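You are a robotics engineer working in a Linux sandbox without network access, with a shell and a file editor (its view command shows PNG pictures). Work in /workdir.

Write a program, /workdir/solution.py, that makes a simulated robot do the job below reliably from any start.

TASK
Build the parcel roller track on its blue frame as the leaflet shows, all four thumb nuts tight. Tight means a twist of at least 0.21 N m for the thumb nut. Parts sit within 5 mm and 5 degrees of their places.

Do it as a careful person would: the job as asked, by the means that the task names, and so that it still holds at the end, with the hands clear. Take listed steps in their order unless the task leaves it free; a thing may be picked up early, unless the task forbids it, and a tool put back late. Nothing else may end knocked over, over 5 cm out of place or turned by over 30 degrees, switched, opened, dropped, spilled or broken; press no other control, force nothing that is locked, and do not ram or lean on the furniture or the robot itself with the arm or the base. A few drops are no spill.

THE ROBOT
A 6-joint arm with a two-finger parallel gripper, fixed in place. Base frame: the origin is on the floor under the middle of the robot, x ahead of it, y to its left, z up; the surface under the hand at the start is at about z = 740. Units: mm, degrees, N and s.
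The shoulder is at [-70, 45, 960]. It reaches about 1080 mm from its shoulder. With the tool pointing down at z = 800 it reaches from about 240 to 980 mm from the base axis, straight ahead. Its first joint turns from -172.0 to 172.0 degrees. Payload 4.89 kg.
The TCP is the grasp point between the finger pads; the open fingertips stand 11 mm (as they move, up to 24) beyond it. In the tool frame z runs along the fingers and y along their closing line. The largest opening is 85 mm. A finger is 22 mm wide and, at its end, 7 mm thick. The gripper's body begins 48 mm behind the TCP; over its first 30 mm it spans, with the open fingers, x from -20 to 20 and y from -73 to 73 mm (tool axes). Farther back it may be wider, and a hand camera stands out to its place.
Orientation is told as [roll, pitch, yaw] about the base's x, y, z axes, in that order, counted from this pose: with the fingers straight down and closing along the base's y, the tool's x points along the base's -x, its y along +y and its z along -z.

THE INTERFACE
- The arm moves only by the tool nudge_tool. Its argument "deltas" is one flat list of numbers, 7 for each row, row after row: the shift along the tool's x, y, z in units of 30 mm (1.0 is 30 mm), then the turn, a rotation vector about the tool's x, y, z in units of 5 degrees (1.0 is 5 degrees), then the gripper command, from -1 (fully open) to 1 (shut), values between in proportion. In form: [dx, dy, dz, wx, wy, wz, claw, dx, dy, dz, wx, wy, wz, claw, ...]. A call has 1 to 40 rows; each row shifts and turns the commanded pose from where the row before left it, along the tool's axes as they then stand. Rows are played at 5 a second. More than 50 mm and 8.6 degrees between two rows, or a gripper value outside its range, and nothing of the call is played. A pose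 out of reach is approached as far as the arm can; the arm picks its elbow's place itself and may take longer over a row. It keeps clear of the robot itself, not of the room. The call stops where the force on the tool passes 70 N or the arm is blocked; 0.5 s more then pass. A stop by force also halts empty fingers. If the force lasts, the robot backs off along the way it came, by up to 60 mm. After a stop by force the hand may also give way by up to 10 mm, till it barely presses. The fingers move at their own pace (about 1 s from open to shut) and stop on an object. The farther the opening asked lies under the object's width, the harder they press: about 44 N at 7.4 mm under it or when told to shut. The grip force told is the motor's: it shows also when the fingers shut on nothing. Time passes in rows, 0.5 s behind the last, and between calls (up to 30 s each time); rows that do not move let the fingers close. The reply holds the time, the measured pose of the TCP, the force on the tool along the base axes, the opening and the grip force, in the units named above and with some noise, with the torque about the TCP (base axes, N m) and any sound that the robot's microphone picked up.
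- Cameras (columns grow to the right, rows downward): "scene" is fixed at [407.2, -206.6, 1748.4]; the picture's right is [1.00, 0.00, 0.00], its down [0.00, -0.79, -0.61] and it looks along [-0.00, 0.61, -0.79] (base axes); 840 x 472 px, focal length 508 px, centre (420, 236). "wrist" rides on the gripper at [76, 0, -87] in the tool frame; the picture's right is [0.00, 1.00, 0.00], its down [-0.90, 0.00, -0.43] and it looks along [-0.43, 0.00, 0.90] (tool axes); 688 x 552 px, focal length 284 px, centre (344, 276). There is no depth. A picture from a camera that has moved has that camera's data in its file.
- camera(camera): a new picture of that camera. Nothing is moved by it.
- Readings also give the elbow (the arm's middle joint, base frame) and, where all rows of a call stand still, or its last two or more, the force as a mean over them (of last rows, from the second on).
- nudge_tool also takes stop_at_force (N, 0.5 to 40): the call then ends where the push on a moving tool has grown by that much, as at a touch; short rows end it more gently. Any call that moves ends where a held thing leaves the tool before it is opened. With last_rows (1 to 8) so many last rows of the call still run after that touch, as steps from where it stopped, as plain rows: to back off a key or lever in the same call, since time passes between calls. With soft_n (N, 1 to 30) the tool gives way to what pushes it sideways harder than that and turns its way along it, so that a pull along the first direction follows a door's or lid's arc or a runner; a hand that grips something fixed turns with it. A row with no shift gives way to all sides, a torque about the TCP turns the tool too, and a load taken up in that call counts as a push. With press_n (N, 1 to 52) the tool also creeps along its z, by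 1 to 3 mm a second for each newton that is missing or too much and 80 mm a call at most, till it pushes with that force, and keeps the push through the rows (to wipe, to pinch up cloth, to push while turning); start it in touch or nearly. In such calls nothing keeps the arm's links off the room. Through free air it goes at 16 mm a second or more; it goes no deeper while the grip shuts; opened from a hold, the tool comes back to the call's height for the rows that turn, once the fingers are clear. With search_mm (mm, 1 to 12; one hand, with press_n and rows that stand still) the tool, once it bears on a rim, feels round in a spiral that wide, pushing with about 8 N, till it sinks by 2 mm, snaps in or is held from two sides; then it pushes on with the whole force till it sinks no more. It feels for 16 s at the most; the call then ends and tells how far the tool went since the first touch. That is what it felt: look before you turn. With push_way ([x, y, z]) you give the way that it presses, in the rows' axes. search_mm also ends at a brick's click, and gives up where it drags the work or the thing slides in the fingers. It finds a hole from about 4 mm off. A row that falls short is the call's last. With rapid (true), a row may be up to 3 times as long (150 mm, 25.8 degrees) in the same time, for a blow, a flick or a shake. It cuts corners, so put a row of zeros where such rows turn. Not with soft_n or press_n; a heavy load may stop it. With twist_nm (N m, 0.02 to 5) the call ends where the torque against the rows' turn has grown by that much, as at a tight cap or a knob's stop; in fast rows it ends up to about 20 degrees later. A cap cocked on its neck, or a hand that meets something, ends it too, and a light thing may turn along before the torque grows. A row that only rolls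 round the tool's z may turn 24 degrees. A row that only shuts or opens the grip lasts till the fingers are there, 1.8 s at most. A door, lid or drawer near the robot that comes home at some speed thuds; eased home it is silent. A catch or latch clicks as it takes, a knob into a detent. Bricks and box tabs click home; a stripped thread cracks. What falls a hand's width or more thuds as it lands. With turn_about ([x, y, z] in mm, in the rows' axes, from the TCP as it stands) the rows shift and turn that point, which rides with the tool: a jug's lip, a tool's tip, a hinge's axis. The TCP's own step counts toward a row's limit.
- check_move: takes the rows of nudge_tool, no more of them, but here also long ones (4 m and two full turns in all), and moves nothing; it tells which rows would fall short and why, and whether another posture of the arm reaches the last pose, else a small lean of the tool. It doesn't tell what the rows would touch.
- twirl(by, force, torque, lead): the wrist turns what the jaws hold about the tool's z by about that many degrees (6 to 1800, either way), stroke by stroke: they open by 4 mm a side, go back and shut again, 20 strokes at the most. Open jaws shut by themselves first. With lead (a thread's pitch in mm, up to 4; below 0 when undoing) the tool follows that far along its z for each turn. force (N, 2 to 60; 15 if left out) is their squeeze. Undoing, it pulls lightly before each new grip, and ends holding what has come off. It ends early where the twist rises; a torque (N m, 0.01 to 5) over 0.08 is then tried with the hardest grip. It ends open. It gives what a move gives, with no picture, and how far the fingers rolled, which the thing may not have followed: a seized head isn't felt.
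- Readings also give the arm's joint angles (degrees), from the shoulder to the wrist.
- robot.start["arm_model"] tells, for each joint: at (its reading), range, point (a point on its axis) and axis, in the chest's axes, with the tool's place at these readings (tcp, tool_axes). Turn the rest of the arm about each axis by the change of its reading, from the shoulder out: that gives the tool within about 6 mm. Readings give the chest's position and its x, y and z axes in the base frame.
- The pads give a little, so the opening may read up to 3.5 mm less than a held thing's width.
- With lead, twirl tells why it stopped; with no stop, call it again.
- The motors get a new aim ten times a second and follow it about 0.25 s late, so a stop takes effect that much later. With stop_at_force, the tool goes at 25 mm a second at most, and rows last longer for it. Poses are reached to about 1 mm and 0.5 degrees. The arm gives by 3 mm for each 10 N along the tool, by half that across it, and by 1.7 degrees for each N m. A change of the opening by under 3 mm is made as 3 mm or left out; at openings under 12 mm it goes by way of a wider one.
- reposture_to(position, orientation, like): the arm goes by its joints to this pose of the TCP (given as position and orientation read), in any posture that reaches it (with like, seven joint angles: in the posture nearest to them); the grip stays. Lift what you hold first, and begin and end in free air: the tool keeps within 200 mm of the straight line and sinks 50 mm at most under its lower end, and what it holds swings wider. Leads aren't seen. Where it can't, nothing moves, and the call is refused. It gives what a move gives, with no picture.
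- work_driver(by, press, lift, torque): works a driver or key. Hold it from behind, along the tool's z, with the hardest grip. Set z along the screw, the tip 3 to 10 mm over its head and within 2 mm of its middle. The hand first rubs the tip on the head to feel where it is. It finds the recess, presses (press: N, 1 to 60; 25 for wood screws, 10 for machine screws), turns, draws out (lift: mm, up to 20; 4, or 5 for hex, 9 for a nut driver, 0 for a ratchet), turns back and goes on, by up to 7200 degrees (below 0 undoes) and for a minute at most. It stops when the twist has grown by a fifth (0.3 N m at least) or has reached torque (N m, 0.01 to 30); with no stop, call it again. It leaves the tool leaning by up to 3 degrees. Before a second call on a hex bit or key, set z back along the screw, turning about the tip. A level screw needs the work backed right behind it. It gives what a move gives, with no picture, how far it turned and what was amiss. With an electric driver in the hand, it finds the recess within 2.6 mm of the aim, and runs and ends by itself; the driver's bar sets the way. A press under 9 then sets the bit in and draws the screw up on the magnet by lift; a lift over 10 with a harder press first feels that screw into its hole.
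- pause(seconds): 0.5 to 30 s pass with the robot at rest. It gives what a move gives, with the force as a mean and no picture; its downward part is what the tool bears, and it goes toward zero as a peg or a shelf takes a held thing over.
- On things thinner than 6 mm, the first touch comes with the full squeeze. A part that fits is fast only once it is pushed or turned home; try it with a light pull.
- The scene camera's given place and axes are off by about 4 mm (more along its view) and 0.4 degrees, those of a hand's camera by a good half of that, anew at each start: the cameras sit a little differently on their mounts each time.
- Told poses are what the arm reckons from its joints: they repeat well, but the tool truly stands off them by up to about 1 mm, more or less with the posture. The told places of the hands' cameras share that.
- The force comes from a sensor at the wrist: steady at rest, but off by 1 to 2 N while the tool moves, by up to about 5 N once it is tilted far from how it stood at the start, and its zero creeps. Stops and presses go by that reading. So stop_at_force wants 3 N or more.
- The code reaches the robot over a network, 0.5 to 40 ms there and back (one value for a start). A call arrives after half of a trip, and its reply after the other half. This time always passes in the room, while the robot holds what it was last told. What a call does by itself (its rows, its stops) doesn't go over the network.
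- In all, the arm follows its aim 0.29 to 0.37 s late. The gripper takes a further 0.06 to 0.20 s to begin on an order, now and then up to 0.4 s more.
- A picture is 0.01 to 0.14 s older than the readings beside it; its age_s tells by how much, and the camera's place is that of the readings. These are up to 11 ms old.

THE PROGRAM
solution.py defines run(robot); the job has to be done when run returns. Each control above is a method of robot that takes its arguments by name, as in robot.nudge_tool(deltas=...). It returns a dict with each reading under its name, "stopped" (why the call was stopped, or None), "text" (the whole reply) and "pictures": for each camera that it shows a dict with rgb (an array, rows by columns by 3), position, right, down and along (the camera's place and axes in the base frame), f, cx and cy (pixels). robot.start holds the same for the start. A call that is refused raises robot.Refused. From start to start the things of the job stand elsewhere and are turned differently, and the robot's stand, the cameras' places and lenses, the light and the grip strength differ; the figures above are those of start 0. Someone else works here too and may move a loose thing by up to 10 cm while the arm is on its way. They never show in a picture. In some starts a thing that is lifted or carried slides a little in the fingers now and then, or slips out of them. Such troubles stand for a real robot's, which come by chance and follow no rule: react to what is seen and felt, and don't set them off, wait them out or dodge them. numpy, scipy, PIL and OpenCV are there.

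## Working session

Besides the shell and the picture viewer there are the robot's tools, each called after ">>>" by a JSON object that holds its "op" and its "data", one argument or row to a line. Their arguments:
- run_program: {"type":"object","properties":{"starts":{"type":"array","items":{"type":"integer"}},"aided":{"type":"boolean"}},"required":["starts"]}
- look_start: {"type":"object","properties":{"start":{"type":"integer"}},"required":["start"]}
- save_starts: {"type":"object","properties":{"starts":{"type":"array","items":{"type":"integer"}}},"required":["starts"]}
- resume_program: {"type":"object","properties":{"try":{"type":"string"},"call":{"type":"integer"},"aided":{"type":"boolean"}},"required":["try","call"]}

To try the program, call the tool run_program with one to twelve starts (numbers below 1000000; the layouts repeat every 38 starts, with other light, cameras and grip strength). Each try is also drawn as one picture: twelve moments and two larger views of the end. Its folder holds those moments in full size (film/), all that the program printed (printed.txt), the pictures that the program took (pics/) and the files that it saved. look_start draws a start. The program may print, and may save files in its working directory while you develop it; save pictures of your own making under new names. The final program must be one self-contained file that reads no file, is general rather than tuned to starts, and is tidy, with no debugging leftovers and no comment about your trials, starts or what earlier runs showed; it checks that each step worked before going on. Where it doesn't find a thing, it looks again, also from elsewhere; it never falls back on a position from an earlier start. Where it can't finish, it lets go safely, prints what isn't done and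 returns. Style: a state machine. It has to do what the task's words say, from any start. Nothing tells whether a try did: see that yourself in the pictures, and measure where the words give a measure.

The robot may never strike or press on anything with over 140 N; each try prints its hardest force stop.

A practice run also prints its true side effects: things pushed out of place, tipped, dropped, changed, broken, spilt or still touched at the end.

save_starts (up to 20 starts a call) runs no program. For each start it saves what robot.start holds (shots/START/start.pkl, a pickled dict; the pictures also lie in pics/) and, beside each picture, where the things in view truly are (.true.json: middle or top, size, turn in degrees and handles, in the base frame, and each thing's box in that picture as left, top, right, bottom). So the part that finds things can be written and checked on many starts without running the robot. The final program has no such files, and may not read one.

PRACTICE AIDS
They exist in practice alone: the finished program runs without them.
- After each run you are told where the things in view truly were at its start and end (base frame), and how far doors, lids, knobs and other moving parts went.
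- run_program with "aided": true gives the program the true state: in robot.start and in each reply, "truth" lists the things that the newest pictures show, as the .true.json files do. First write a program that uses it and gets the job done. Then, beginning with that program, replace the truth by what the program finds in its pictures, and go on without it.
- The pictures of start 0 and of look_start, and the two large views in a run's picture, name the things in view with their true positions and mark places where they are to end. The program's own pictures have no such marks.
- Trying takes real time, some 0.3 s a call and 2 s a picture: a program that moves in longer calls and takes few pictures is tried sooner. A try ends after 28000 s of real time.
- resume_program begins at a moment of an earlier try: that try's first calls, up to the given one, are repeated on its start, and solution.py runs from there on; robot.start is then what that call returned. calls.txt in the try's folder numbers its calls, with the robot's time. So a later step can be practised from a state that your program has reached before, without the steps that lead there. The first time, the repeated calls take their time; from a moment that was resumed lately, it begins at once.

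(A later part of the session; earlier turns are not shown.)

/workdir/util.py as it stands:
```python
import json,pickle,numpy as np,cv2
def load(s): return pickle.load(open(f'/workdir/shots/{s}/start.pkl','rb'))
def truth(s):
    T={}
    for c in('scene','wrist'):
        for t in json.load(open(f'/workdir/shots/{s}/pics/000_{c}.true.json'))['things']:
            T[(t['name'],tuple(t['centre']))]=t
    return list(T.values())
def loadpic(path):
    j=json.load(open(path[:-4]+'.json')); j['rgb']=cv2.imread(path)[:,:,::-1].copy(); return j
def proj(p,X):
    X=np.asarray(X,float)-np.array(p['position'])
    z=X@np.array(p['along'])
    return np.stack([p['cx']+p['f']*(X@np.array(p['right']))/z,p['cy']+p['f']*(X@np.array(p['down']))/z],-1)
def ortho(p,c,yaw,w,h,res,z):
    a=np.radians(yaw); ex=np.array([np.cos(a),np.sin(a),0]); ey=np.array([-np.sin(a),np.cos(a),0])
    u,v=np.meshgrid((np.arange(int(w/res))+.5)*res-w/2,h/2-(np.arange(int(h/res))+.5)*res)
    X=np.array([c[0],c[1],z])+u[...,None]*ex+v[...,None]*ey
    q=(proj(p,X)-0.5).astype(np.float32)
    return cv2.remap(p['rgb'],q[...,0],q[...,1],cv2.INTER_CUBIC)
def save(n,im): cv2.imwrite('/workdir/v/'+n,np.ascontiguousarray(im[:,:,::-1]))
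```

View /workdir/v/o0.png

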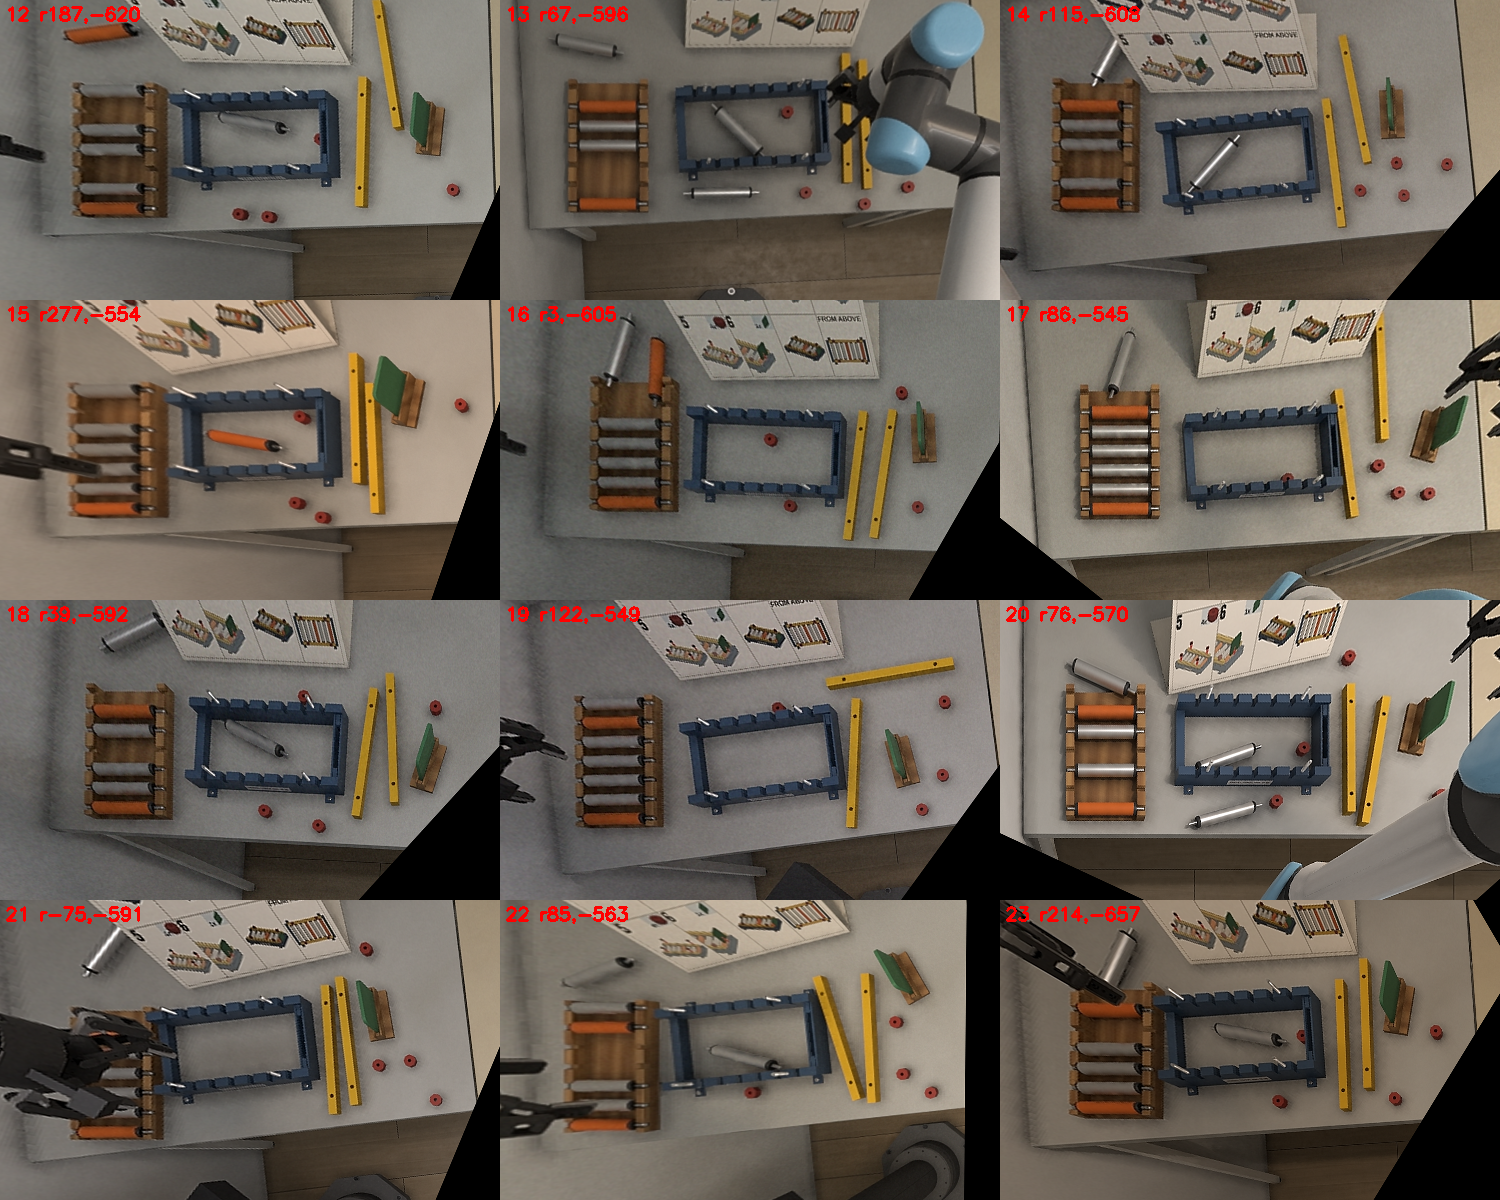

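View /workdir/v/o1.png

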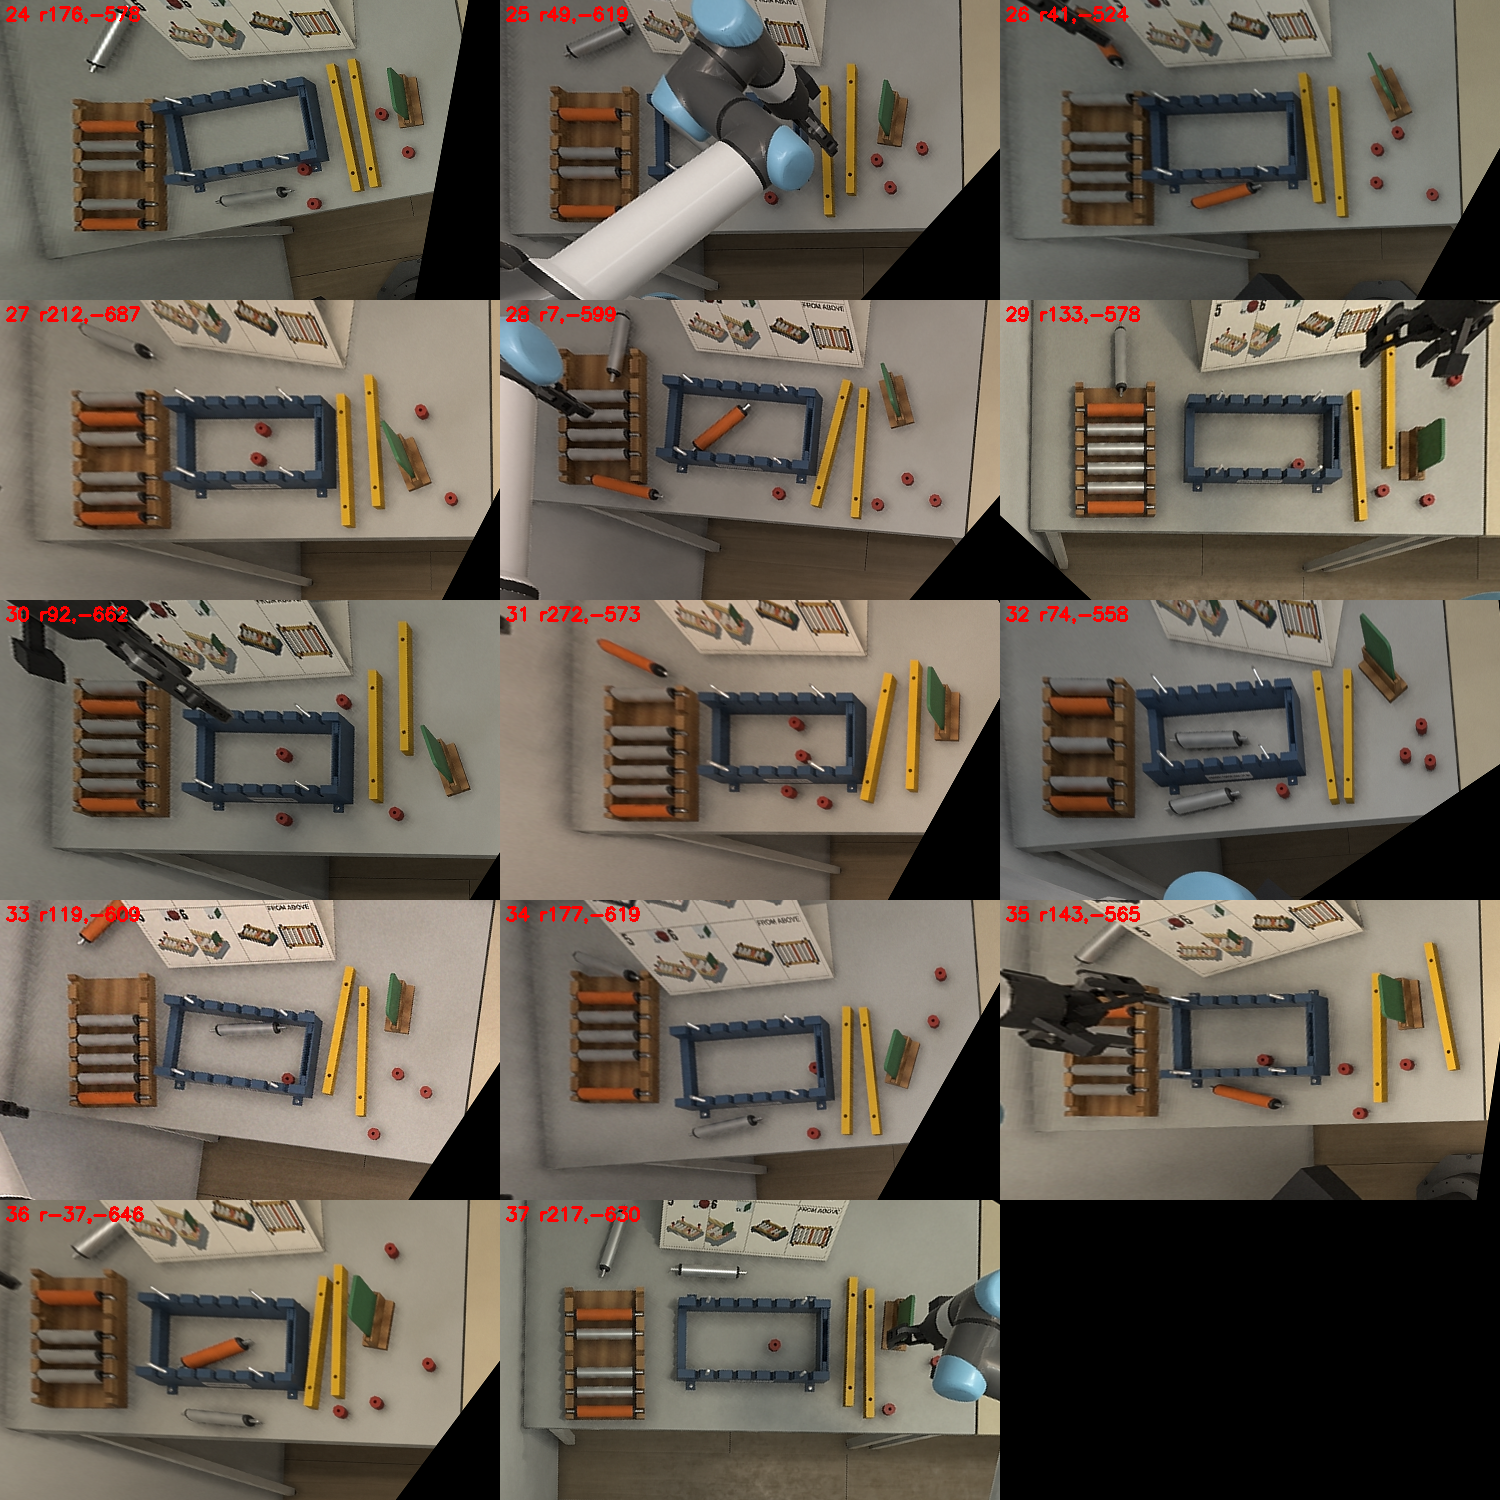

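```bash
cd /workdir; cat > solution.py <<'E'
import numpy as np, time, pickle
from scipy.spatial.transform import Rotation as Rot
R0=np.diag([-1.,1,-1])
def pose(r):
    return np.array(r['position'],float), Rot.from_euler('xyz',r['orientation'],degrees=True).as_matrix()@R0
def down(yaw,tilt=0):
    return Rot.from_euler('z',yaw,degrees=True).as_matrix()@R0@Rot.from_euler('y',tilt,degrees=True).as_matrix()
class A:
    def __init__(s,robot): s.r=robot; s.last=robot.start; s.g=-1
    def move(s,p,R,step=40,**kw):
        p0,Ra=pose(s.last); p=np.array(p,float)
        rv=Rot.from_matrix(Ra.T@R).as_rotvec(degrees=True)
        n=int(max(1,np.ceil(np.linalg.norm(p-p0)/step),np.ceil(np.linalg.norm(rv)/8)))
        rows=[];Rk=Ra
        for k in range(n):
            rows+=list(Rk.T@(p-p0)/n/30)+list(rv/n/5)+[s.g]
            Rk=Rk@Rot.from_rotvec(rv/n,degrees=True).as_matrix()
        t=time.time()
        s.last=s.r.nudge_tool(deltas=[float(x) for x in rows],**kw)
        q,Rq=pose(s.last)
        print('move',n,np.round(q-p,2),np.round(Rot.from_matrix(Rq.T@R).as_rotvec(degrees=True),2),s.last['stopped'],s.last['joint angles'],list(s.last.get('pictures',{})),round(time.time()-t,2),s.last['time_s'])
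    def pic(s,c='wrist'):
        t=time.time()
        r=s.r.camera(camera=c); p=r['pictures'][c]
        if 'position' in r: s.last=r
        print('pic',round(time.time()-t,2),r.get('time_s'),r.get('position'),r.get('orientation'),{k:v for k,v in p.items() if k!='rgb'})
        return r
def run(robot):
    a=A(robot)
    c=np.array([345,478.]);th=-41
    def P(u,v,z):
        t=np.radians(th); return [c[0]+u*np.cos(t)-v*np.sin(t),c[1]+u*np.sin(t)+v*np.cos(t),z]
    a.move(P(0,0,1030),down(49)); print(a.last['text'])
    r=a.pic(); print(r['text'], r.keys())
    a.move(P(0,40,950),down(49)); a.pic()
    a.move(P(0,0,950),down(49,25)); a.pic()
    for u in(-130,0,130):
        for v in(-30,110):
            a.move(P(u,v,870),down(49)); a.pic()
    a.move(P(170,0,870),down(-41)); a.pic()
    a.move(P(120,0,870),down(-41)); a.pic()
    a.move(P(-100,0,870),down(-41)); a.pic()
    a.move(P(0,0,900),down(49));
    a.move(P(0,-130,850),down(49,-25)); a.pic()
    a.move(P(-120,-130,850),down(49,-25)); a.pic()
    a.move(P(120,-130,850),down(49,-25)); a.pic()
    a.move(P(0,0,900),down(49));
    a.move(P(0,0,900),down(139)); a.pic()
    a.move(P(90,0,870),down(139)); a.pic()
    a.move(P(0,80,980),down(49,-20)); a.pic()
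    a.move(P(120,120,920),down(49,-20)); a.pic()
    a.pic('scene')
    a.move(P(0,0,980),down(49))
    for g in(-0.5,0,0.2,0.4,0.6,0.8,1):
        a.last=robot.nudge_tool(deltas=[0,0,0,0,0,0,g]); print(g,a.last['grip_width'],a.last['gripper_force'],a.last['time_s']); a.pic()
E
```

```text
(no output)
```

>>> {"op": "run_program", "data": {
  "starts": [0]
}}

```text
start 0: the program ran to its end; ended at 48 s after 56 calls; force stops 0; side effects: none; picture: runs/004_start0/film.png
truly, at the start (base frame, mm): steel roller middle [241.0, 912.0, 754.0], turned -146.0 degrees; steel roller middle [34.0, 635.0, 763.0], turned 56.0 degrees; steel roller middle [260.0, 378.0, 754.0], turned -136.0 degrees; brake roller middle [141.0, 793.0, 763.0], turned 56.0 degrees; steel roller middle [61.0, 674.0, 763.0], turned 56.0 degrees; steel roller middle [114.0, 754.0, 763.0], turned 56.0 degrees; brake roller middle [7.0, 595.0, 763.0], turned 56.0 degrees; guide bar middle [495.0, 315.0, 750.0], turned 48.0 degrees; guide bar middle [516.0, 257.0, 750.0], turned 48.0 degrees; end stop middle [699.0, 293.0, 790.0], turned -62.0 degrees; thumb nut middle [381.0, 365.0, 749.0], turned 93.0 degrees; thumb nut middle [784.0, 240.0, 749.0], turned -128.0 degrees; thumb nut middle [425.0, 414.0, 749.0], turned 143.0 degrees; thumb nut middle [546.0, 117.0, 749.0], turned -139.0 degrees; roller cradle middle [87.0, 714.0, 754.0], turned 56.0 degrees
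truly, at the end (base frame, mm): steel roller middle [241.0, 912.0, 754.0], turned -146.0 degrees; steel roller middle [34.0, 635.0, 763.0], turned 56.0 degrees; steel roller middle [260.0, 378.0, 754.0], turned -136.0 degrees; brake roller middle [141.0, 793.0, 763.0], turned 56.0 degrees; steel roller middle [61.0, 674.0, 763.0], turned 56.0 degrees; steel roller middle [114.0, 754.0, 763.0], turned 56.0 degrees; brake roller middle [7.0, 595.0, 763.0], turned 56.0 degrees; guide bar middle [495.0, 315.0, 750.0], turned 48.0 degrees; guide bar middle [516.0, 257.0, 750.0], turned 48.0 degrees; end stop middle [699.0, 293.0, 790.0], turned -62.0 degrees; thumb nut middle [381.0, 365.0, 749.0], turned 93.0 degrees; thumb nut middle [784.0, 240.0, 749.0], turned -128.0 degrees; thumb nut middle [425.0, 414.0, 749.0], turned 143.0 degrees; thumb nut middle [546.0, 117.0, 749.0], turned -139.0 degrees; leaflet middle [611.0, 677.0, 873.0], turned -40.0 degrees; roller cradle middle [87.0, 714.0, 754.0], turned 56.0 degrees
ne None {'position': array([449.1, 413.4, 974.7]), 'right': array([-0.7561,  0.6544, -0.0008]), 'down': array([0.4584, 0.5307, 0.713 ]), 'along': array([ 0.467 ,  0.5388, -0.7012]), 'f': 283.8, 'cx': 344.0, 'cy': 276.0, 'age_s': 0.039}
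pic 0.51 None None None {'position': array([ 407.2, -206.6, 1748.4]), 'right': array([1.    , 0.0032, 0.    ]), 'down': array([ 0.0025, -0.794 , -0.6079]), 'along': array([-0.002 ,  0.6079, -0.794 ]), 'f': 508.5, 'cx': 420.0, 'cy': 236.0, 'age_s': 0.109}
move 5 [-1.   0.7 -0.2] [ 0.1  0.3 -0.4] None [45.3, 10.8, 0.0, 102.7, 113.8, 89.9, -3.3] [] 0.66 40.2
-0.5 64.5 0.1 41.4
pic 0.6 None None None {'position': array([ 295.9,  421.6, 1067. ]), 'right': array([-0.7504,  0.6609,  0.0081]), 'down': array([0.5998, 0.6757, 0.4286]), 'along': array([ 0.2778,  0.3265, -0.9034]), 'f': 283.8, 'cx': 344.0, 'cy': 276.0, 'age_s': 0.048}
0 42.4 0.0 42.7
pic 0.55 None None None {'position': array([ 295.9,  421.6, 1067. ]), 'right': array([-0.7504,  0.661 ,  0.0081]), 'down': array([0.5998, 0.6757, 0.4286]), 'along': array([ 0.2779,  0.3265, -0.9034]), 'f': 283.8, 'cx': 344.0, 'cy': 276.0, 'age_s': 0.047}
0.2 34.3 0.1 44.0
pic 0.74 None None None {'position': array([ 295.9,  421.6, 1067.1]), 'right': array([-0.7504,  0.661 ,  0.0081]), 'down': array([0.5998, 0.6757, 0.4286]), 'along': array([ 0.2779,  0.3266, -0.9034]), 'f': 283.8, 'cx': 344.0, 'cy': 276.0, 'age_s': 0.023}
0.4 25.2 0.0 45.0
pic 0.55 None None None {'position': array([ 295.9,  421.6, 1067.1]), 'right': array([-0.7504,  0.6609,  0.0081]), 'down': array([0.5998, 0.6757, 0.4287]), 'along': array([ 0.2779,  0.3266, -0.9034]), 'f': 283.8, 'cx': 344.0, 'cy': 276.0, 'age_s': 0.054}
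0.6 17.2 0.1 46.3
pic 0.57 None None None {'position': array([ 295.9,  421.6, 1067.1]), 'right': array([-0.7504,  0.6609,  0.0081]), 'down': array([0.5998, 0.6757, 0.4286]), 'along': array([ 0.2779,  0.3266, -0.9034]), 'f': 283.8, 'cx': 344.0, 'cy': 276.0, 'age_s': 0.029}
0.8 8.3 0.1 47.3
pic 0.59 None None None {'position': array([ 295.9,  421.6, 1067.1]), 'right': array([-0.7504,  0.661 ,  0.0081]), 'down': array([0.5998, 0.6757, 0.4286]), 'along': array([ 0.2779,  0.3266, -0.9034]), 'f': 283.8, 'cx': 344.0, 'cy': 276.0, 'age_s': 0.027}
1 0.0 35.4 48.4
pic 0.52 None None None {'position': array([ 295.9,  421.6, 1067.1]), 'right': array([-0.7504,  0.6609,  0.0081]), 'down': array([0.5998, 0.6757, 0.4286]), 'along': array([ 0.2779,  0.3266, -0.9034]), 'f': 283.8, 'cx': 344.0, 'cy': 276.0, 'age_s': 0.035}
```

```bash
cd /workdir; ls runs runs/*/ | head -40
```

```text
runs:
003_start1
004_start0

runs/003_start1/:
pics

runs/004_start0/:
calls.txt
film
film.png
pics
printed.txt
solution.py
```

```bash
cd /workdir; grep -v '^pic' runs/004_start0/printed.txt | cut -c1-200 | head -60; ls runs/004_start0/pics | tr '\n' ' '; head -5 runs/004_start0/calls.txt | cut -c1-200
cat >> util.py <<'E'
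import glob
def pics(run,cam='wrist'): return sorted(glob.glob(f'/workdir/runs/{run}*/pics/*_{cam}.png'))
def sheet(name,ims,n,scale=1):
    ims=[cv2.resize(i,None,fx=scale,fy=scale,interpolation=cv2.INTER_AREA if scale<1 else cv2.INTER_CUBIC) for i in ims]
    while len(ims)%n: ims.append(ims[0]*0)
    save(name,np.vstack([np.hstack(ims[k:k+n]) for k in range(0,len(ims),n)]))
E
python3 -c "
from util import *
P=pics('004')
sheet('a.png',[loadpic(P[k])['rgb'] for k in (1,2,3,5,6,10)],2)
"
```

```text
move 7 [ 0.3  0.  -0.3] [ 0.2 -0.1 -0.1] None [45.2, 8.7, 0.0, 97.4, 105.9, 89.8, -3.7] [] 1.0 2.1
time_s: 2.1
position: [345.3, 478.0, 1029.7]
orientation: [0.2, 0.1, 48.9]
ft_force: [0.2, 0.0, -0.9]
wrist_torque: [-0.03, -0.01, 0.0]
grip_width: 85.3
gripper_force: 0.1
joint angles: [45.2, 8.7, 0.0, 97.4, 105.9, 89.8, -3.7]
elbow: [100.1, 49.8, 1380.1]
joints allow a turn about the tool's z of: [170.0, -170.0]
chest position: [-0.1, -0.1, 960.0]
chest axes: [[1.0, -0.0001, -0.0001], [0.0001, 1.0, 0.0], [0.0001, 0.0, 1.0]]
taken dict_keys(['stopped', 'text', 'taken', 'pictures'])
move 3 [-0.34  0.01  0.  ] [ 0.  -0.1 -0.2] None [45.5, 17.7, 0.0, 98.5, 116.1, 90.0, -3.2] [] 0.6 3.3
move 4 [ 0.6 -0.6 -0.1] [-0.3  0.4 -0. ] None [45.9, 25.4, 0.0, 84.4, 85.2, 91.6, -2.9] [] 0.77 4.8
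move 4 [-0.41 -0.15  0.4 ] [-0.2 -0.3  0.2] None [59.2, 20.1, 0.0, 108.8, 128.5, 90.1, 10.0] [] 0.69 6.3
move 4 [0.55 0.09 0.4 ] [ 0.2 -0.1  0.1] None [56.9, 35.0, 0.0, 84.9, 119.9, 89.7, 7.9] [] 0.76 7.7
move 5 [-1.12 -0.46 -0.6 ] [0.4 0.2 0.1] None [44.9, 15.4, 0.0, 115.8, 131.5, 89.6, -4.2] [] 0.86 9.4
move 4 [ 0.73 -0.02 -0.3 ] [-0.1 -0.1 -0.3] None [45.9, 31.4, 0.0, 91.1, 122.5, 90.1, -2.8] [] 0.84 10.9
move 5 [-0.53 -0.57  0.5 ] [-0.2  0.1 -0.2] None [30.6, 14.4, 0.0, 117.0, 131.6, 90.1, -18.2] [] 0.88 12.5
move 4 [0.22 1.57 0.  ] [-0.1 -0.1  0.2] None [34.6, 30.7, 0.0, 92.2, 122.9, 90.1, -14.5] [] 0.62 14.0
move 12 [-0.1  -0.67  0.2 ] [ 0.1 -0.3  0.1] None [27.3, 18.4, 0.0, 111.4, 129.8, 89.7, 68.3] [] 1.52 17.1
move 2 [ 0.03  0.03 -0.7 ] [0.  0.5 0.1] None [32.8, 18.1, 0.0, 112.1, 130.4, 90.5, 73.7] [] 0.55 18.1
move 6 [0.07 1.39 1.  ] [ 0.  -0.1 -0.4] None [55.6, 22.0, 0.0, 106.0, 128.0, 89.9, 97.1] [] 1.09 20.1
move 12 [ 0.6 -0.7 -1.1] [ 0.4  0.  -0. ] None [45.0, 16.4, 0.0, 109.0, 125.3, 89.6, -4.0] [] 1.26 23.2
move 4 [-0.41 -0.39  0.6 ] [-0.3 -0.  -0. ] None [42.6, 6.0, 0.0, 148.8, 179.8, 87.6, -5.8] [] 0.8 24.6
move 3 [ 0.15  0.29 -0.5 ] [-0.07  0.2   0.27] None [63.4, 12.1, 0.0, 140.7, 177.2, 96.2, 12.8] [] 0.73 25.9
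move 7 [ 0.12 -0.36 -0.1 ] [ 0.14 -0.2   0.09] None [19.9, 3.0, 0.0, 151.0, 175.9, 78.1, -26.9] [] 1.03 28.0
move 5 [0.  0.6 0.6] [-0.2 -0.  -0.2] None [45.4, 16.4, 0.0, 108.7, 125.1, 90.2, -3.4] [] 0.83 29.6
move 12 [ 0.6  0.1 -1.1] [0.  0.  0.4] None [45.2, 16.5, 0.0, 108.8, 125.4, 90.0, -94.2] [] 1.49 32.7
move 3 [ 0.18 -0.85  0.3 ] [-0.   0.2 -0.3] None [35.6, 17.9, 0.0, 112.2, 130.0, 89.9, -103.2] [] 0.67 34.0
move 12 [-0.48  0.92  0.1 ] [-0.2  0.  -0. ] None [45.4, 14.4, 0.0, 106.0, 140.4, 88.9, -3.3] [] 1.09 37.0
move 4 [ 0.41 -0.34 -0.4 ] [0.07 0.1  0.19] None [33.6, 22.7, 0.0, 104.7, 146.8, 84.8, -14.6] [] 0.6 38.5
move 5 [-1.   0.7 -0.2] [ 0.1  0.3 -0.4] None [45.3, 10.8, 0.0, 102.7, 113.8, 89.9, -3.3] [] 0.66 40.2
-0.5 64.5 0.1 41.4
0 42.4 0.0 42.7
0.2 34.3 0.1 44.0
0.4 25.2 0.0 45.0
0.6 17.2 0.1 46.3
0.8 8.3 0.1 47.3
1 0.0 35.4 48.4
000_scene.json 000_scene.png 000_wrist.json 000_wrist.png 002_wrist.json 002_wrist.png 004_wrist.json 004_wrist.png 006_wrist.json 006_wrist.png 009_wrist.json 009_wrist.png 011_wrist.json 011_wrist.png 013_wrist.json 013_wrist.png 015_wrist.json 015_wrist.png 018_wrist.json 018_wrist.png 020_wrist.json 020_wrist.png 022_wrist.json 022_wrist.png 025_wrist.json 025_wrist.png 027_wrist.json 027_wrist.png 031_wrist.json 031_wrist.png 033_wrist.json 033_wrist.png 035_wrist.json 035_wrist.png 039_wrist.json 039_wrist.png 041_wrist.json 041_wrist.png 044_wrist.json 044_wrist.png 046_wrist.json 046_wrist.png 047_scene.json 047_scene.png 050_wrist.json 050_wrist.png 052_wrist.json 052_wrist.png 055_wrist.json 055_wrist.png 057_wrist.json 057_wrist.png 059_wrist.json 059_wrist.png 061_wrist.json 061_wrist.png 063_wrist.json 063_wrist.png 1 2.1 s nudge_tool
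2 2.1 s camera
3 3.3 s nudge_tool
4 3.3 s camera
5 4.8 s nudge_tool
```

View /workdir/v/a.png

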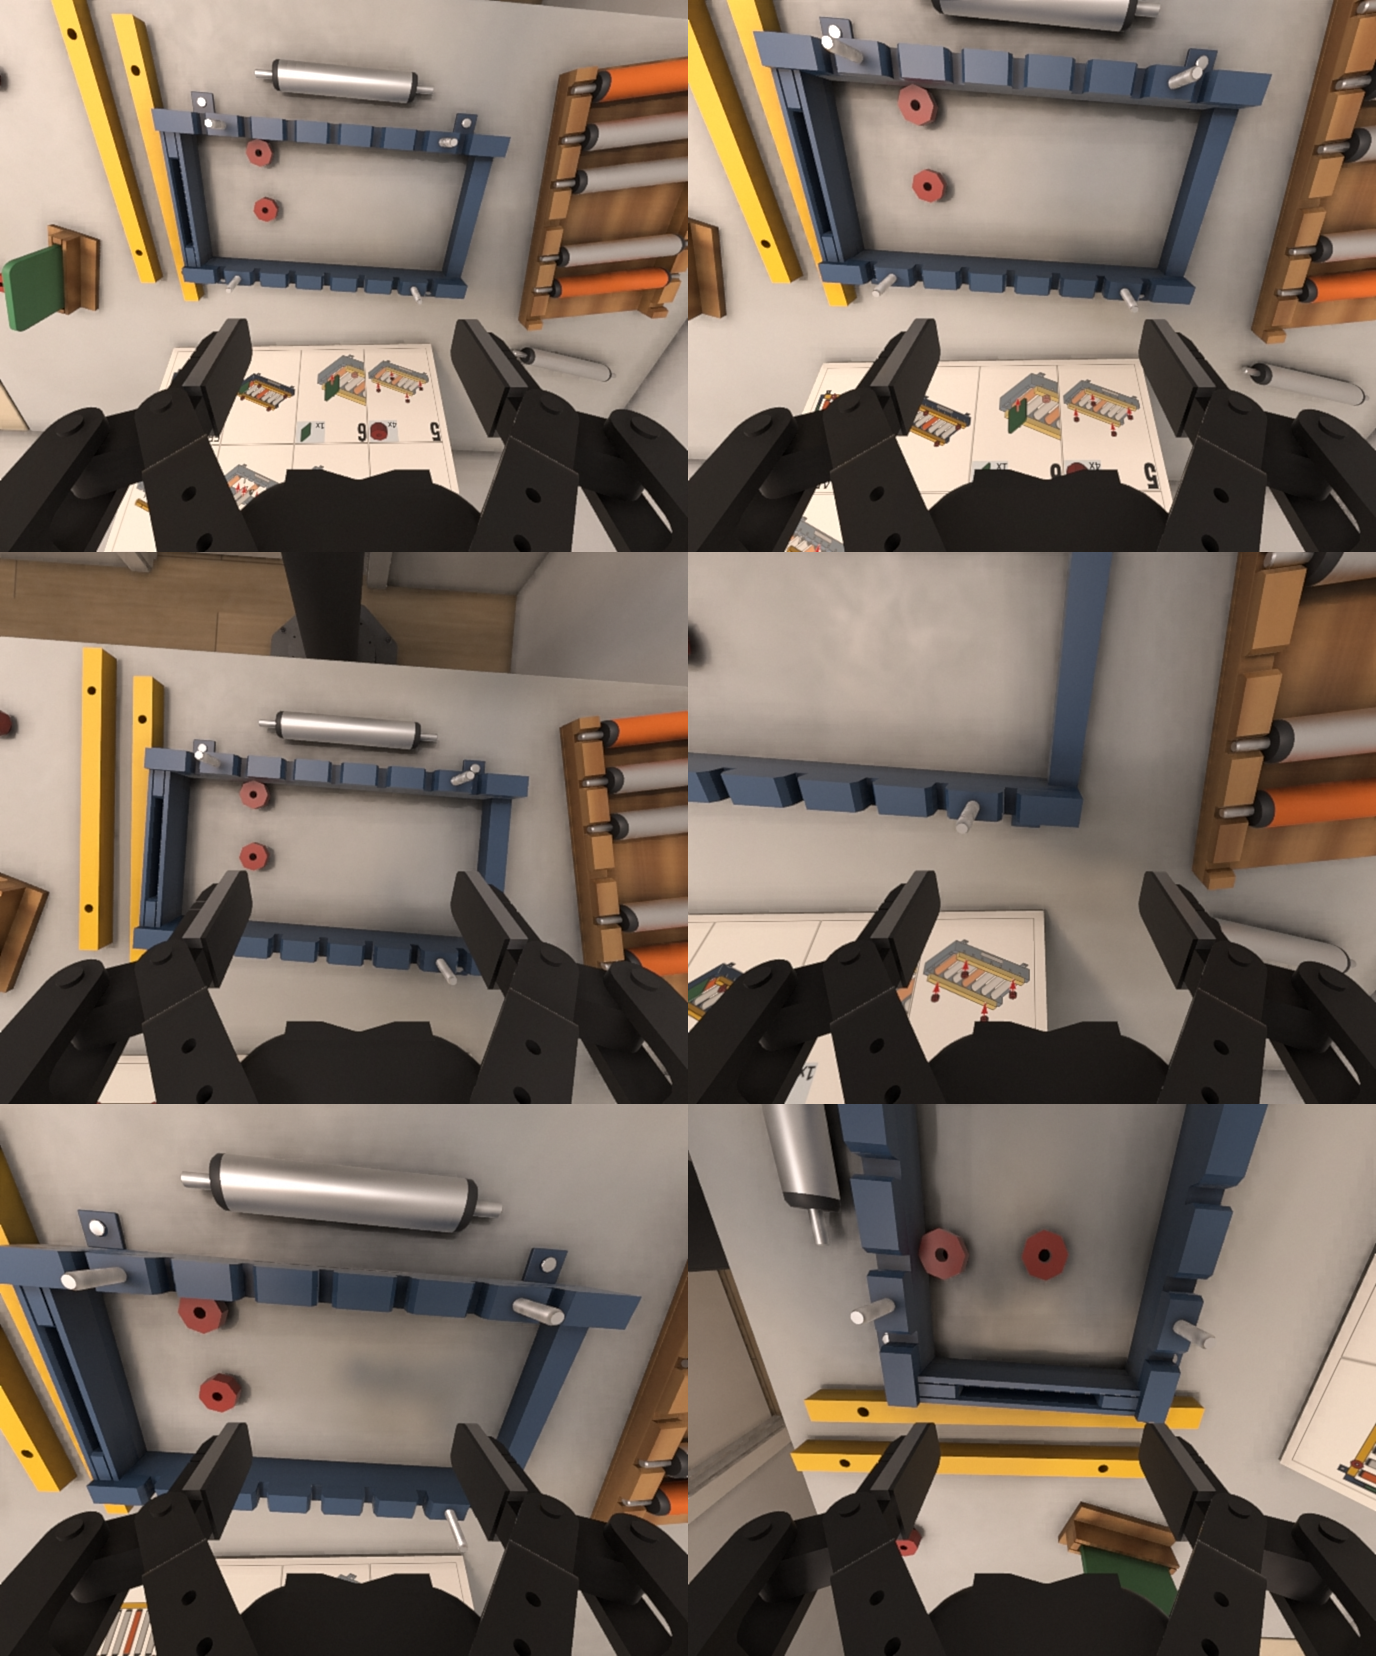

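```bash
cd /workdir; python3 -c "
from util import *
P=pics('004')
a=[loadpic(P[k])['rgb'] for k in (13,15,17)]
ims=[a[0][60:336],a[1][60:336],a[2][0:276],loadpic(P[19])['rgb'][200:476,][::-1,::-1]]
sheet('a.png',ims,1,1.7)
"
```

```text
(no output)
```

View /workdir/v/a.png

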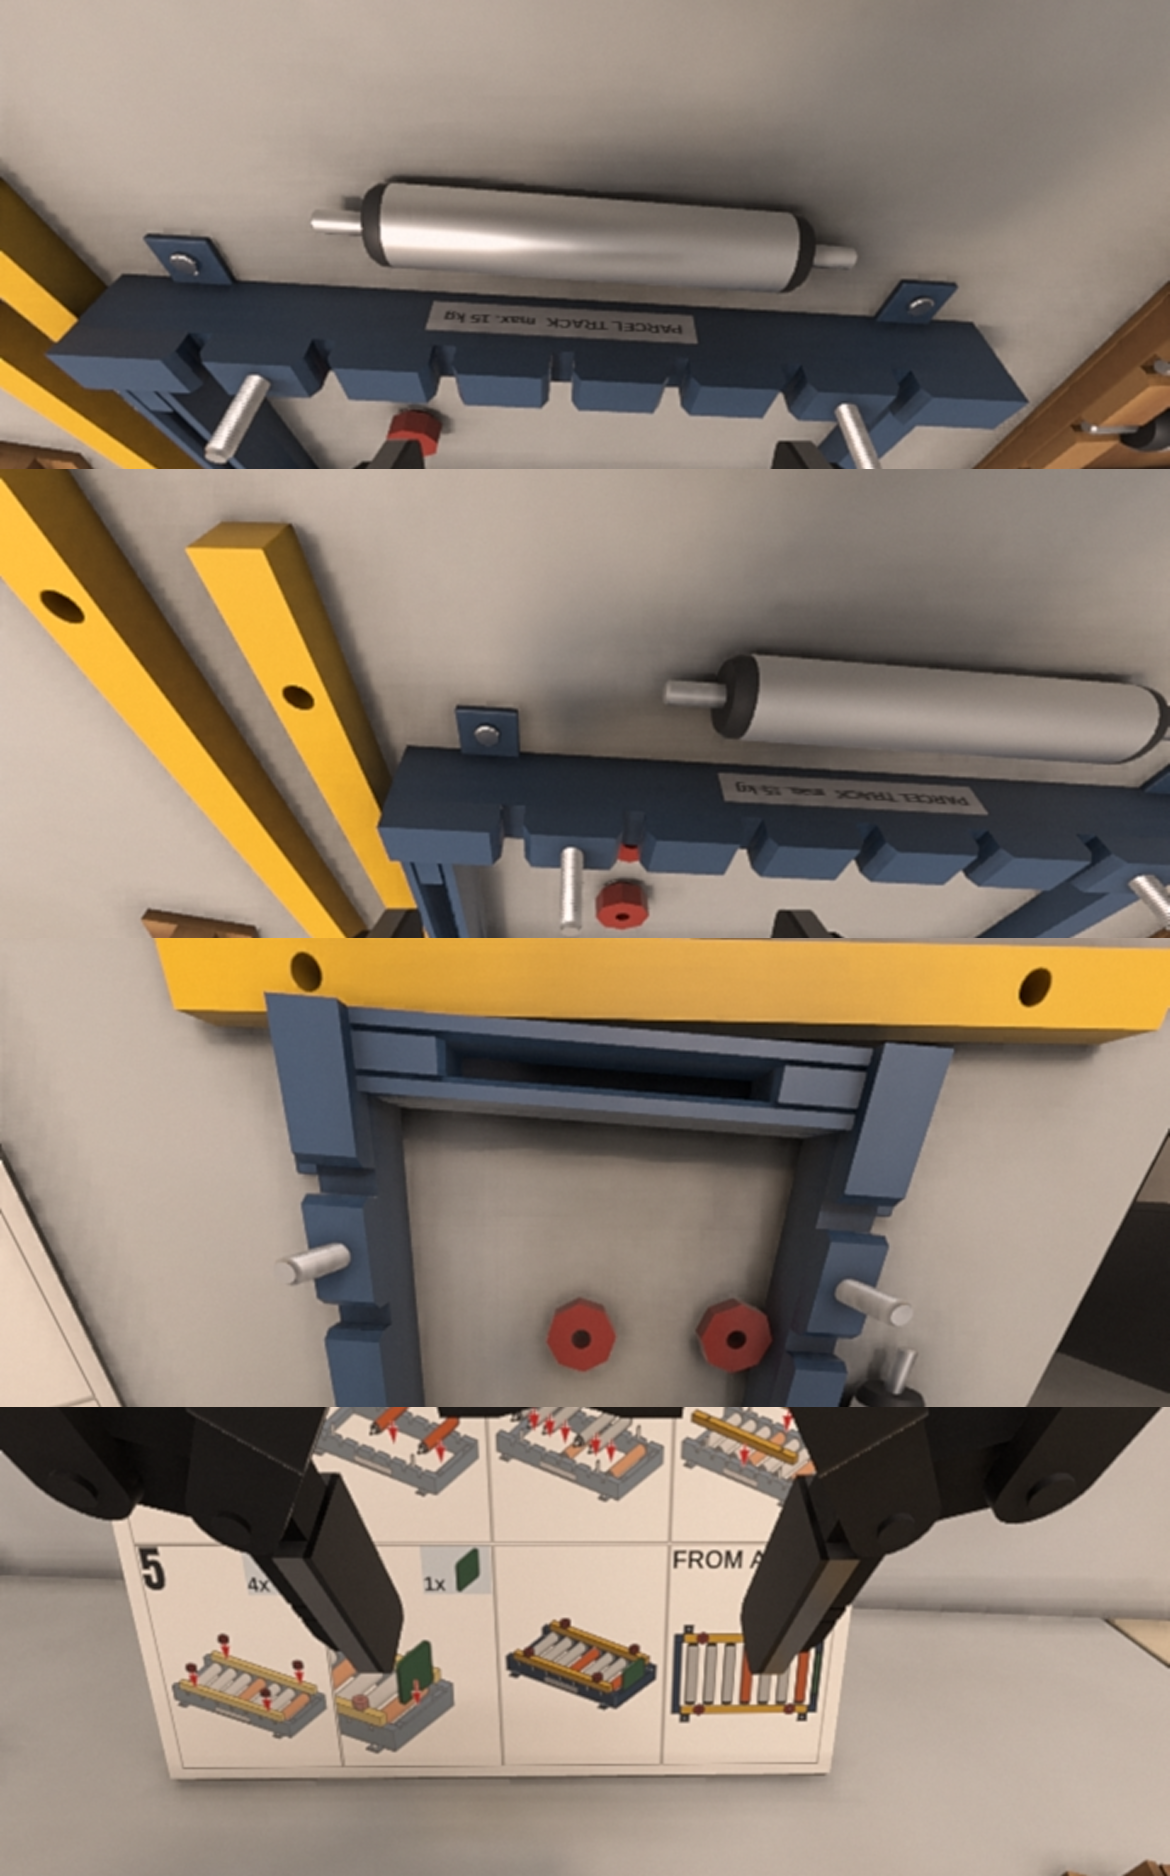

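```bash
cd /workdir; cat > o2.py <<'E'
from util import *
for s in range(38):
    for t in truth(s):
        if t['name'] in('leaflet',): print(s,t)
for t in truth(1):
    if t['name']=='slotted block': print(t)
ims=[]
for s in range(38):
    d=load(s); p=d['pictures']['scene']; im=p['rgb']
    hsv=cv2.cvtColor(im,cv2.COLOR_RGB2HSV)
    T=truth(s)
    R=[t for t in T if t['name'].endswith('roller') and t['centre'][2]==763]
    yaw=R[0]['yaw']; 
    c=np.mean([t['centre'] for t in T if t['name'] in('guide bar','brake roller','steel roller','end stop','thumb nut')],0)
    a=np.radians(yaw)
    if np.dot([np.cos(a),np.sin(a)],c[:2])<0: a+=np.pi
    ey=np.array([np.cos(a),np.sin(a),0]); ex=np.array([np.sin(a),-np.cos(a),0])
    up=ey*.5+np.array([0,0,.866])
    o=c+ey*260+ex*130; o[2]=740
    u,v=np.meshgrid(np.arange(-170,170,1.3),np.arange(220,-40,-1.3))
    q=(proj(p,o+u[...,None]*ex+v[...,None]*up)-.5).astype(np.float32)
    im=cv2.remap(im,q[...,0],q[...,1],cv2.INTER_CUBIC); cv2.putText(im,str(s),(5,20),0,.6,(255,0,0),2); ims.append(im)
sheet('a.png',ims,6)
E
python3 o2.py
```

```text
1 {'name': 'leaflet', 'centre': [839.0, 151.0, 873.0], 'size': [420.0, 193.0, 265.0], 'yaw': -96.0, 'tilt': 0, 'foot_top_z': [740.0, 1005.0], 'box': [285, 294, 575, 536]}
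7 {'name': 'leaflet', 'centre': [520.0, -667.0, 873.0], 'size': [420.0, 193.0, 265.0], 'yaw': -128.0, 'tilt': 0, 'foot_top_z': [740.0, 1005.0], 'box': [84, 302, 406, 552]}
8 {'name': 'leaflet', 'centre': [600.0, -677.0, 873.0], 'size': [420.0, 193.0, 265.0], 'yaw': -124.0, 'tilt': 0, 'foot_top_z': [740.0, 1005.0], 'box': [0, 242, 329, 552]}
10 {'name': 'leaflet', 'centre': [605.0, 602.0, 873.0], 'size': [420.0, 193.0, 265.0], 'yaw': -51.0, 'tilt': 0, 'foot_top_z': [740.0, 1005.0], 'box': [369, 211, 688, 552]}
11 {'name': 'leaflet', 'centre': [899.0, 181.0, 873.0], 'size': [420.0, 193.0, 265.0], 'yaw': -98.0, 'tilt': 0, 'foot_top_z': [740.0, 1005.0], 'box': [235, 352, 554, 552]}
26 {'name': 'leaflet', 'centre': [574.0, 612.0, 873.0], 'size': [420.0, 193.0, 265.0], 'yaw': -43.0, 'tilt': 0, 'foot_top_z': [740.0, 1005.0], 'box': [332, 174, 688, 507]}
29 {'name': 'leaflet', 'centre': [893.0, 78.0, 873.0], 'size': [420.0, 193.0, 265.0], 'yaw': -82.0, 'tilt': 0, 'foot_top_z': [740.0, 1005.0], 'box': [215, 317, 491, 527]}
35 {'name': 'leaflet', 'centre': [681.0, -583.0, 873.0], 'size': [420.0, 193.0, 265.0], 'yaw': -120.0, 'tilt': 0, 'foot_top_z': [740.0, 1005.0], 'box': [49, 281, 381, 552]}
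36 {'name': 'leaflet', 'centre': [663.0, 699.0, 873.0], 'size': [420.0, 193.0, 265.0], 'yaw': -39.0, 'tilt': 0, 'foot_top_z': [740.0, 1005.0], 'box': [328, 292, 688, 552]}
{'name': 'slotted block', 'centre': [508.0, -155.0, 755.0], 'size': [60.0, 120.0, 30.0], 'yaw': -80.0, 'tilt': 0, 'foot_top_z': [740.0, 770.0], 'box': [189, 110, 258, 209]}
```

View /workdir/v/a.png

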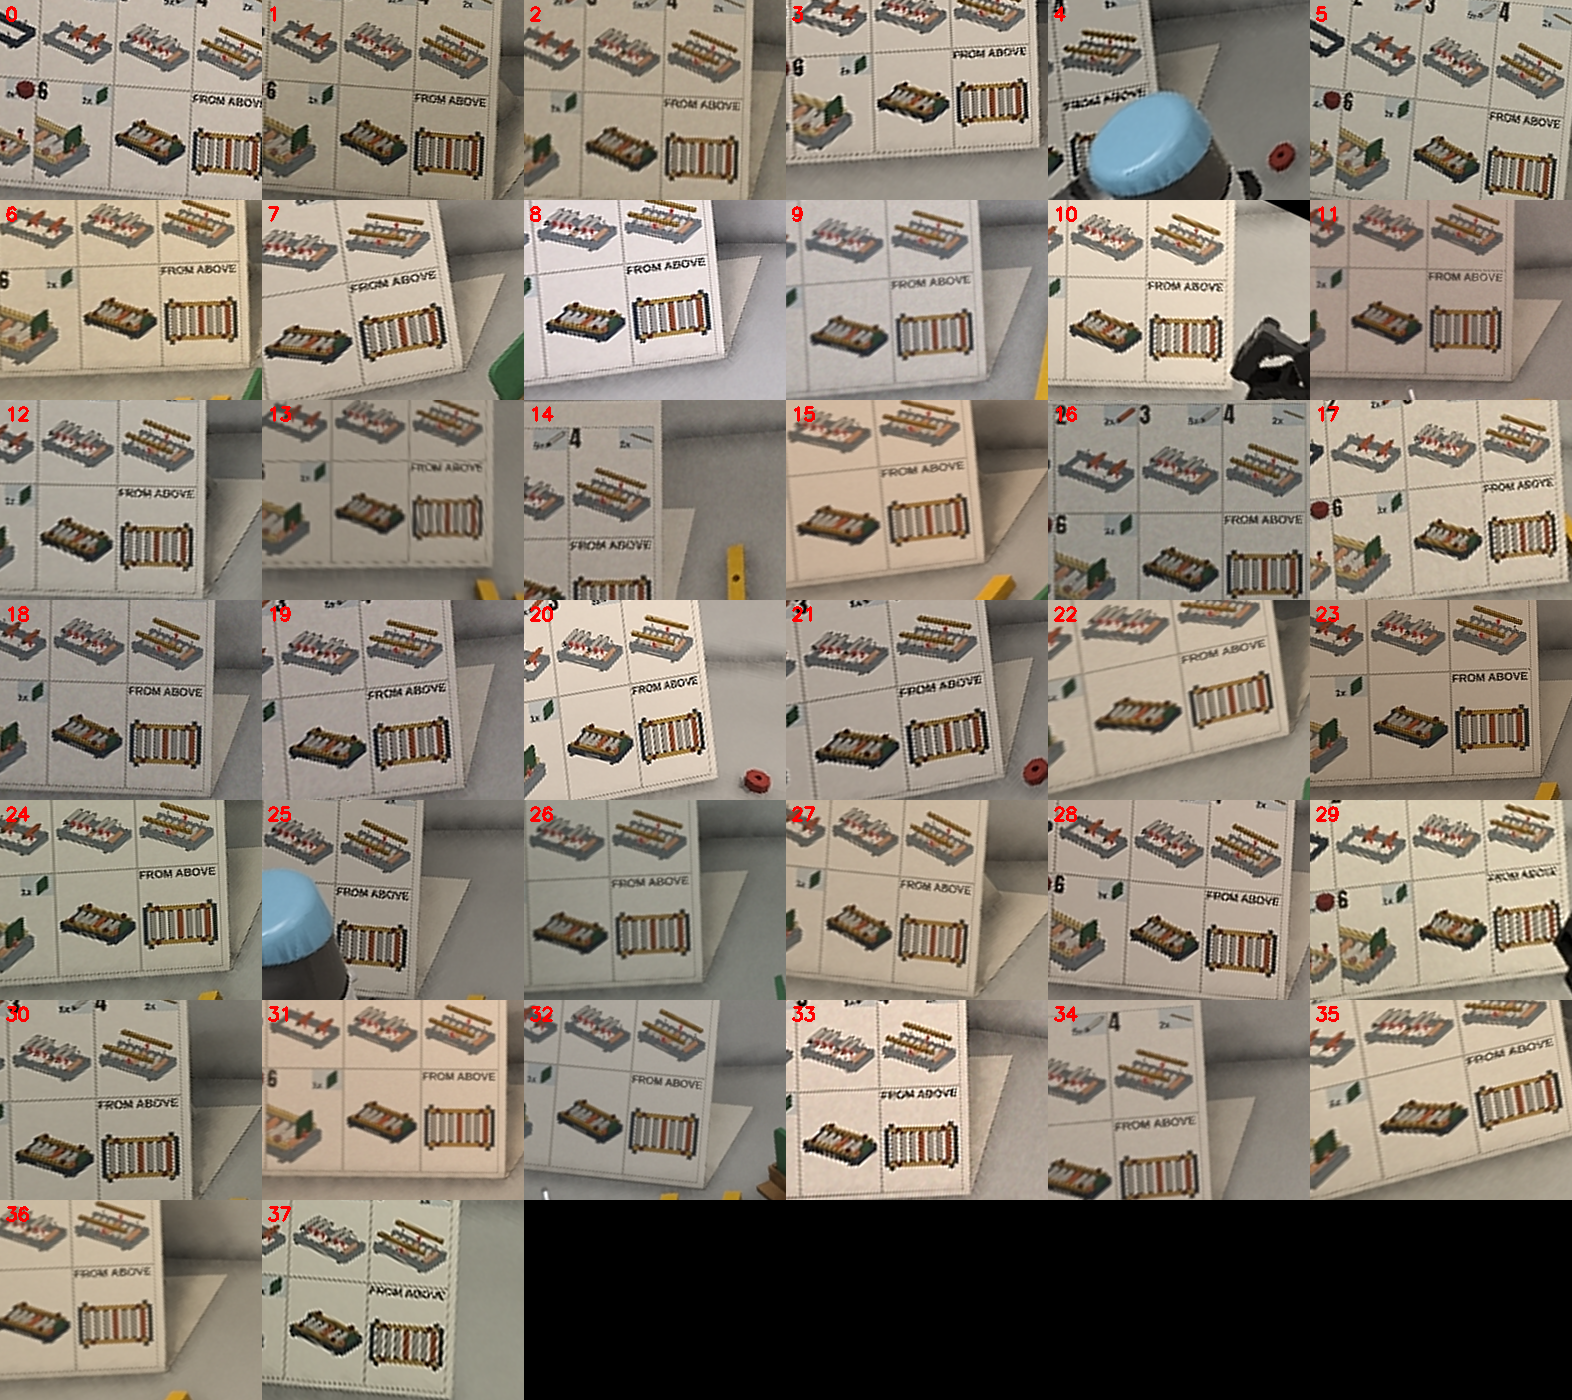

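```bash
cd /workdir; cat > o3.py <<'E'
from util import *
P=[loadpic(p) for p in pics('004')]
def ray(p,u,v):
    d=np.array(p['along'])+np.array(p['right'])*(u-p['cx'])/p['f']+np.array(p['down'])*(v-p['cy'])/p['f']; return np.array(p['position']),d/np.linalg.norm(d)
def tri(obs):
    A=np.zeros((3,3));b=np.zeros(3)
    for k,u,v in obs:
        o,d=ray(P[k],u,v); M=np.eye(3)-np.outer(d,d); A+=M;b+=M@o
    X=np.linalg.solve(A,b); return X,[np.round(proj(P[k],X)-(u,v),1) for k,u,v in obs]
print(tri([(1,153,110),(2,755-688,31),(3,146,748-552),(13,46/1.7,353/1.7+60),(15,380/1.7,(826-469)/1.7+60),(17,953/1.7,(1048-938)/1.7)]))
print(tri([(1,510,138),(2,1271-688,74),(3,528,777-552),(13,1028/1.7,401/1.7+60),(6,641,1297-1104)]))
print(tri([(1,183,279),(2,820-688,282),(17,265/1.7,(993-938)/1.7),(10,1138-688,1422-1104)]))
print('stud',tri([(1,208,123),(2,827-688,43),(6,69,1281-1104),(13,218/1.7,454/1.7+60),(17,901/1.7,(1313-938)/1.7),(10,858-688,1318-1104)]))
E
python3 o3.py
```

```text
(array([422.92740228, 270.50090578, 783.48114669]), [array([-2.5, -1.4]), array([-2.3,  0.6]), array([-0.1, -0.2]), array([-1.5, -0.2]), array([-2.9, -0.9]), array([-9.7, 12.5])])
(array([160.84600176, 534.18748778, 784.44457048]), [array([ 0.4, -0.5]), array([-0.7,  1.6]), array([ 0.1, -0.6]), array([0.4, 0.5]), array([-1.3, -0.1])])
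(array([562.88261677, 404.13105154, 780.41721488]), [array([-1.7, -0.3]), array([-0.6, -4.3]), array([8.6, 4. ]), array([11.7,  0.9])])
stud (array([381.80329166, 326.00271719, 814.86187604]), [array([-1.2,  0.3]), array([-0.8,  1. ]), array([ 1. , -0.5]), array([-3.5, -1.6]), array([-9. ,  3.9]), array([-6.5,  0. ])])
```

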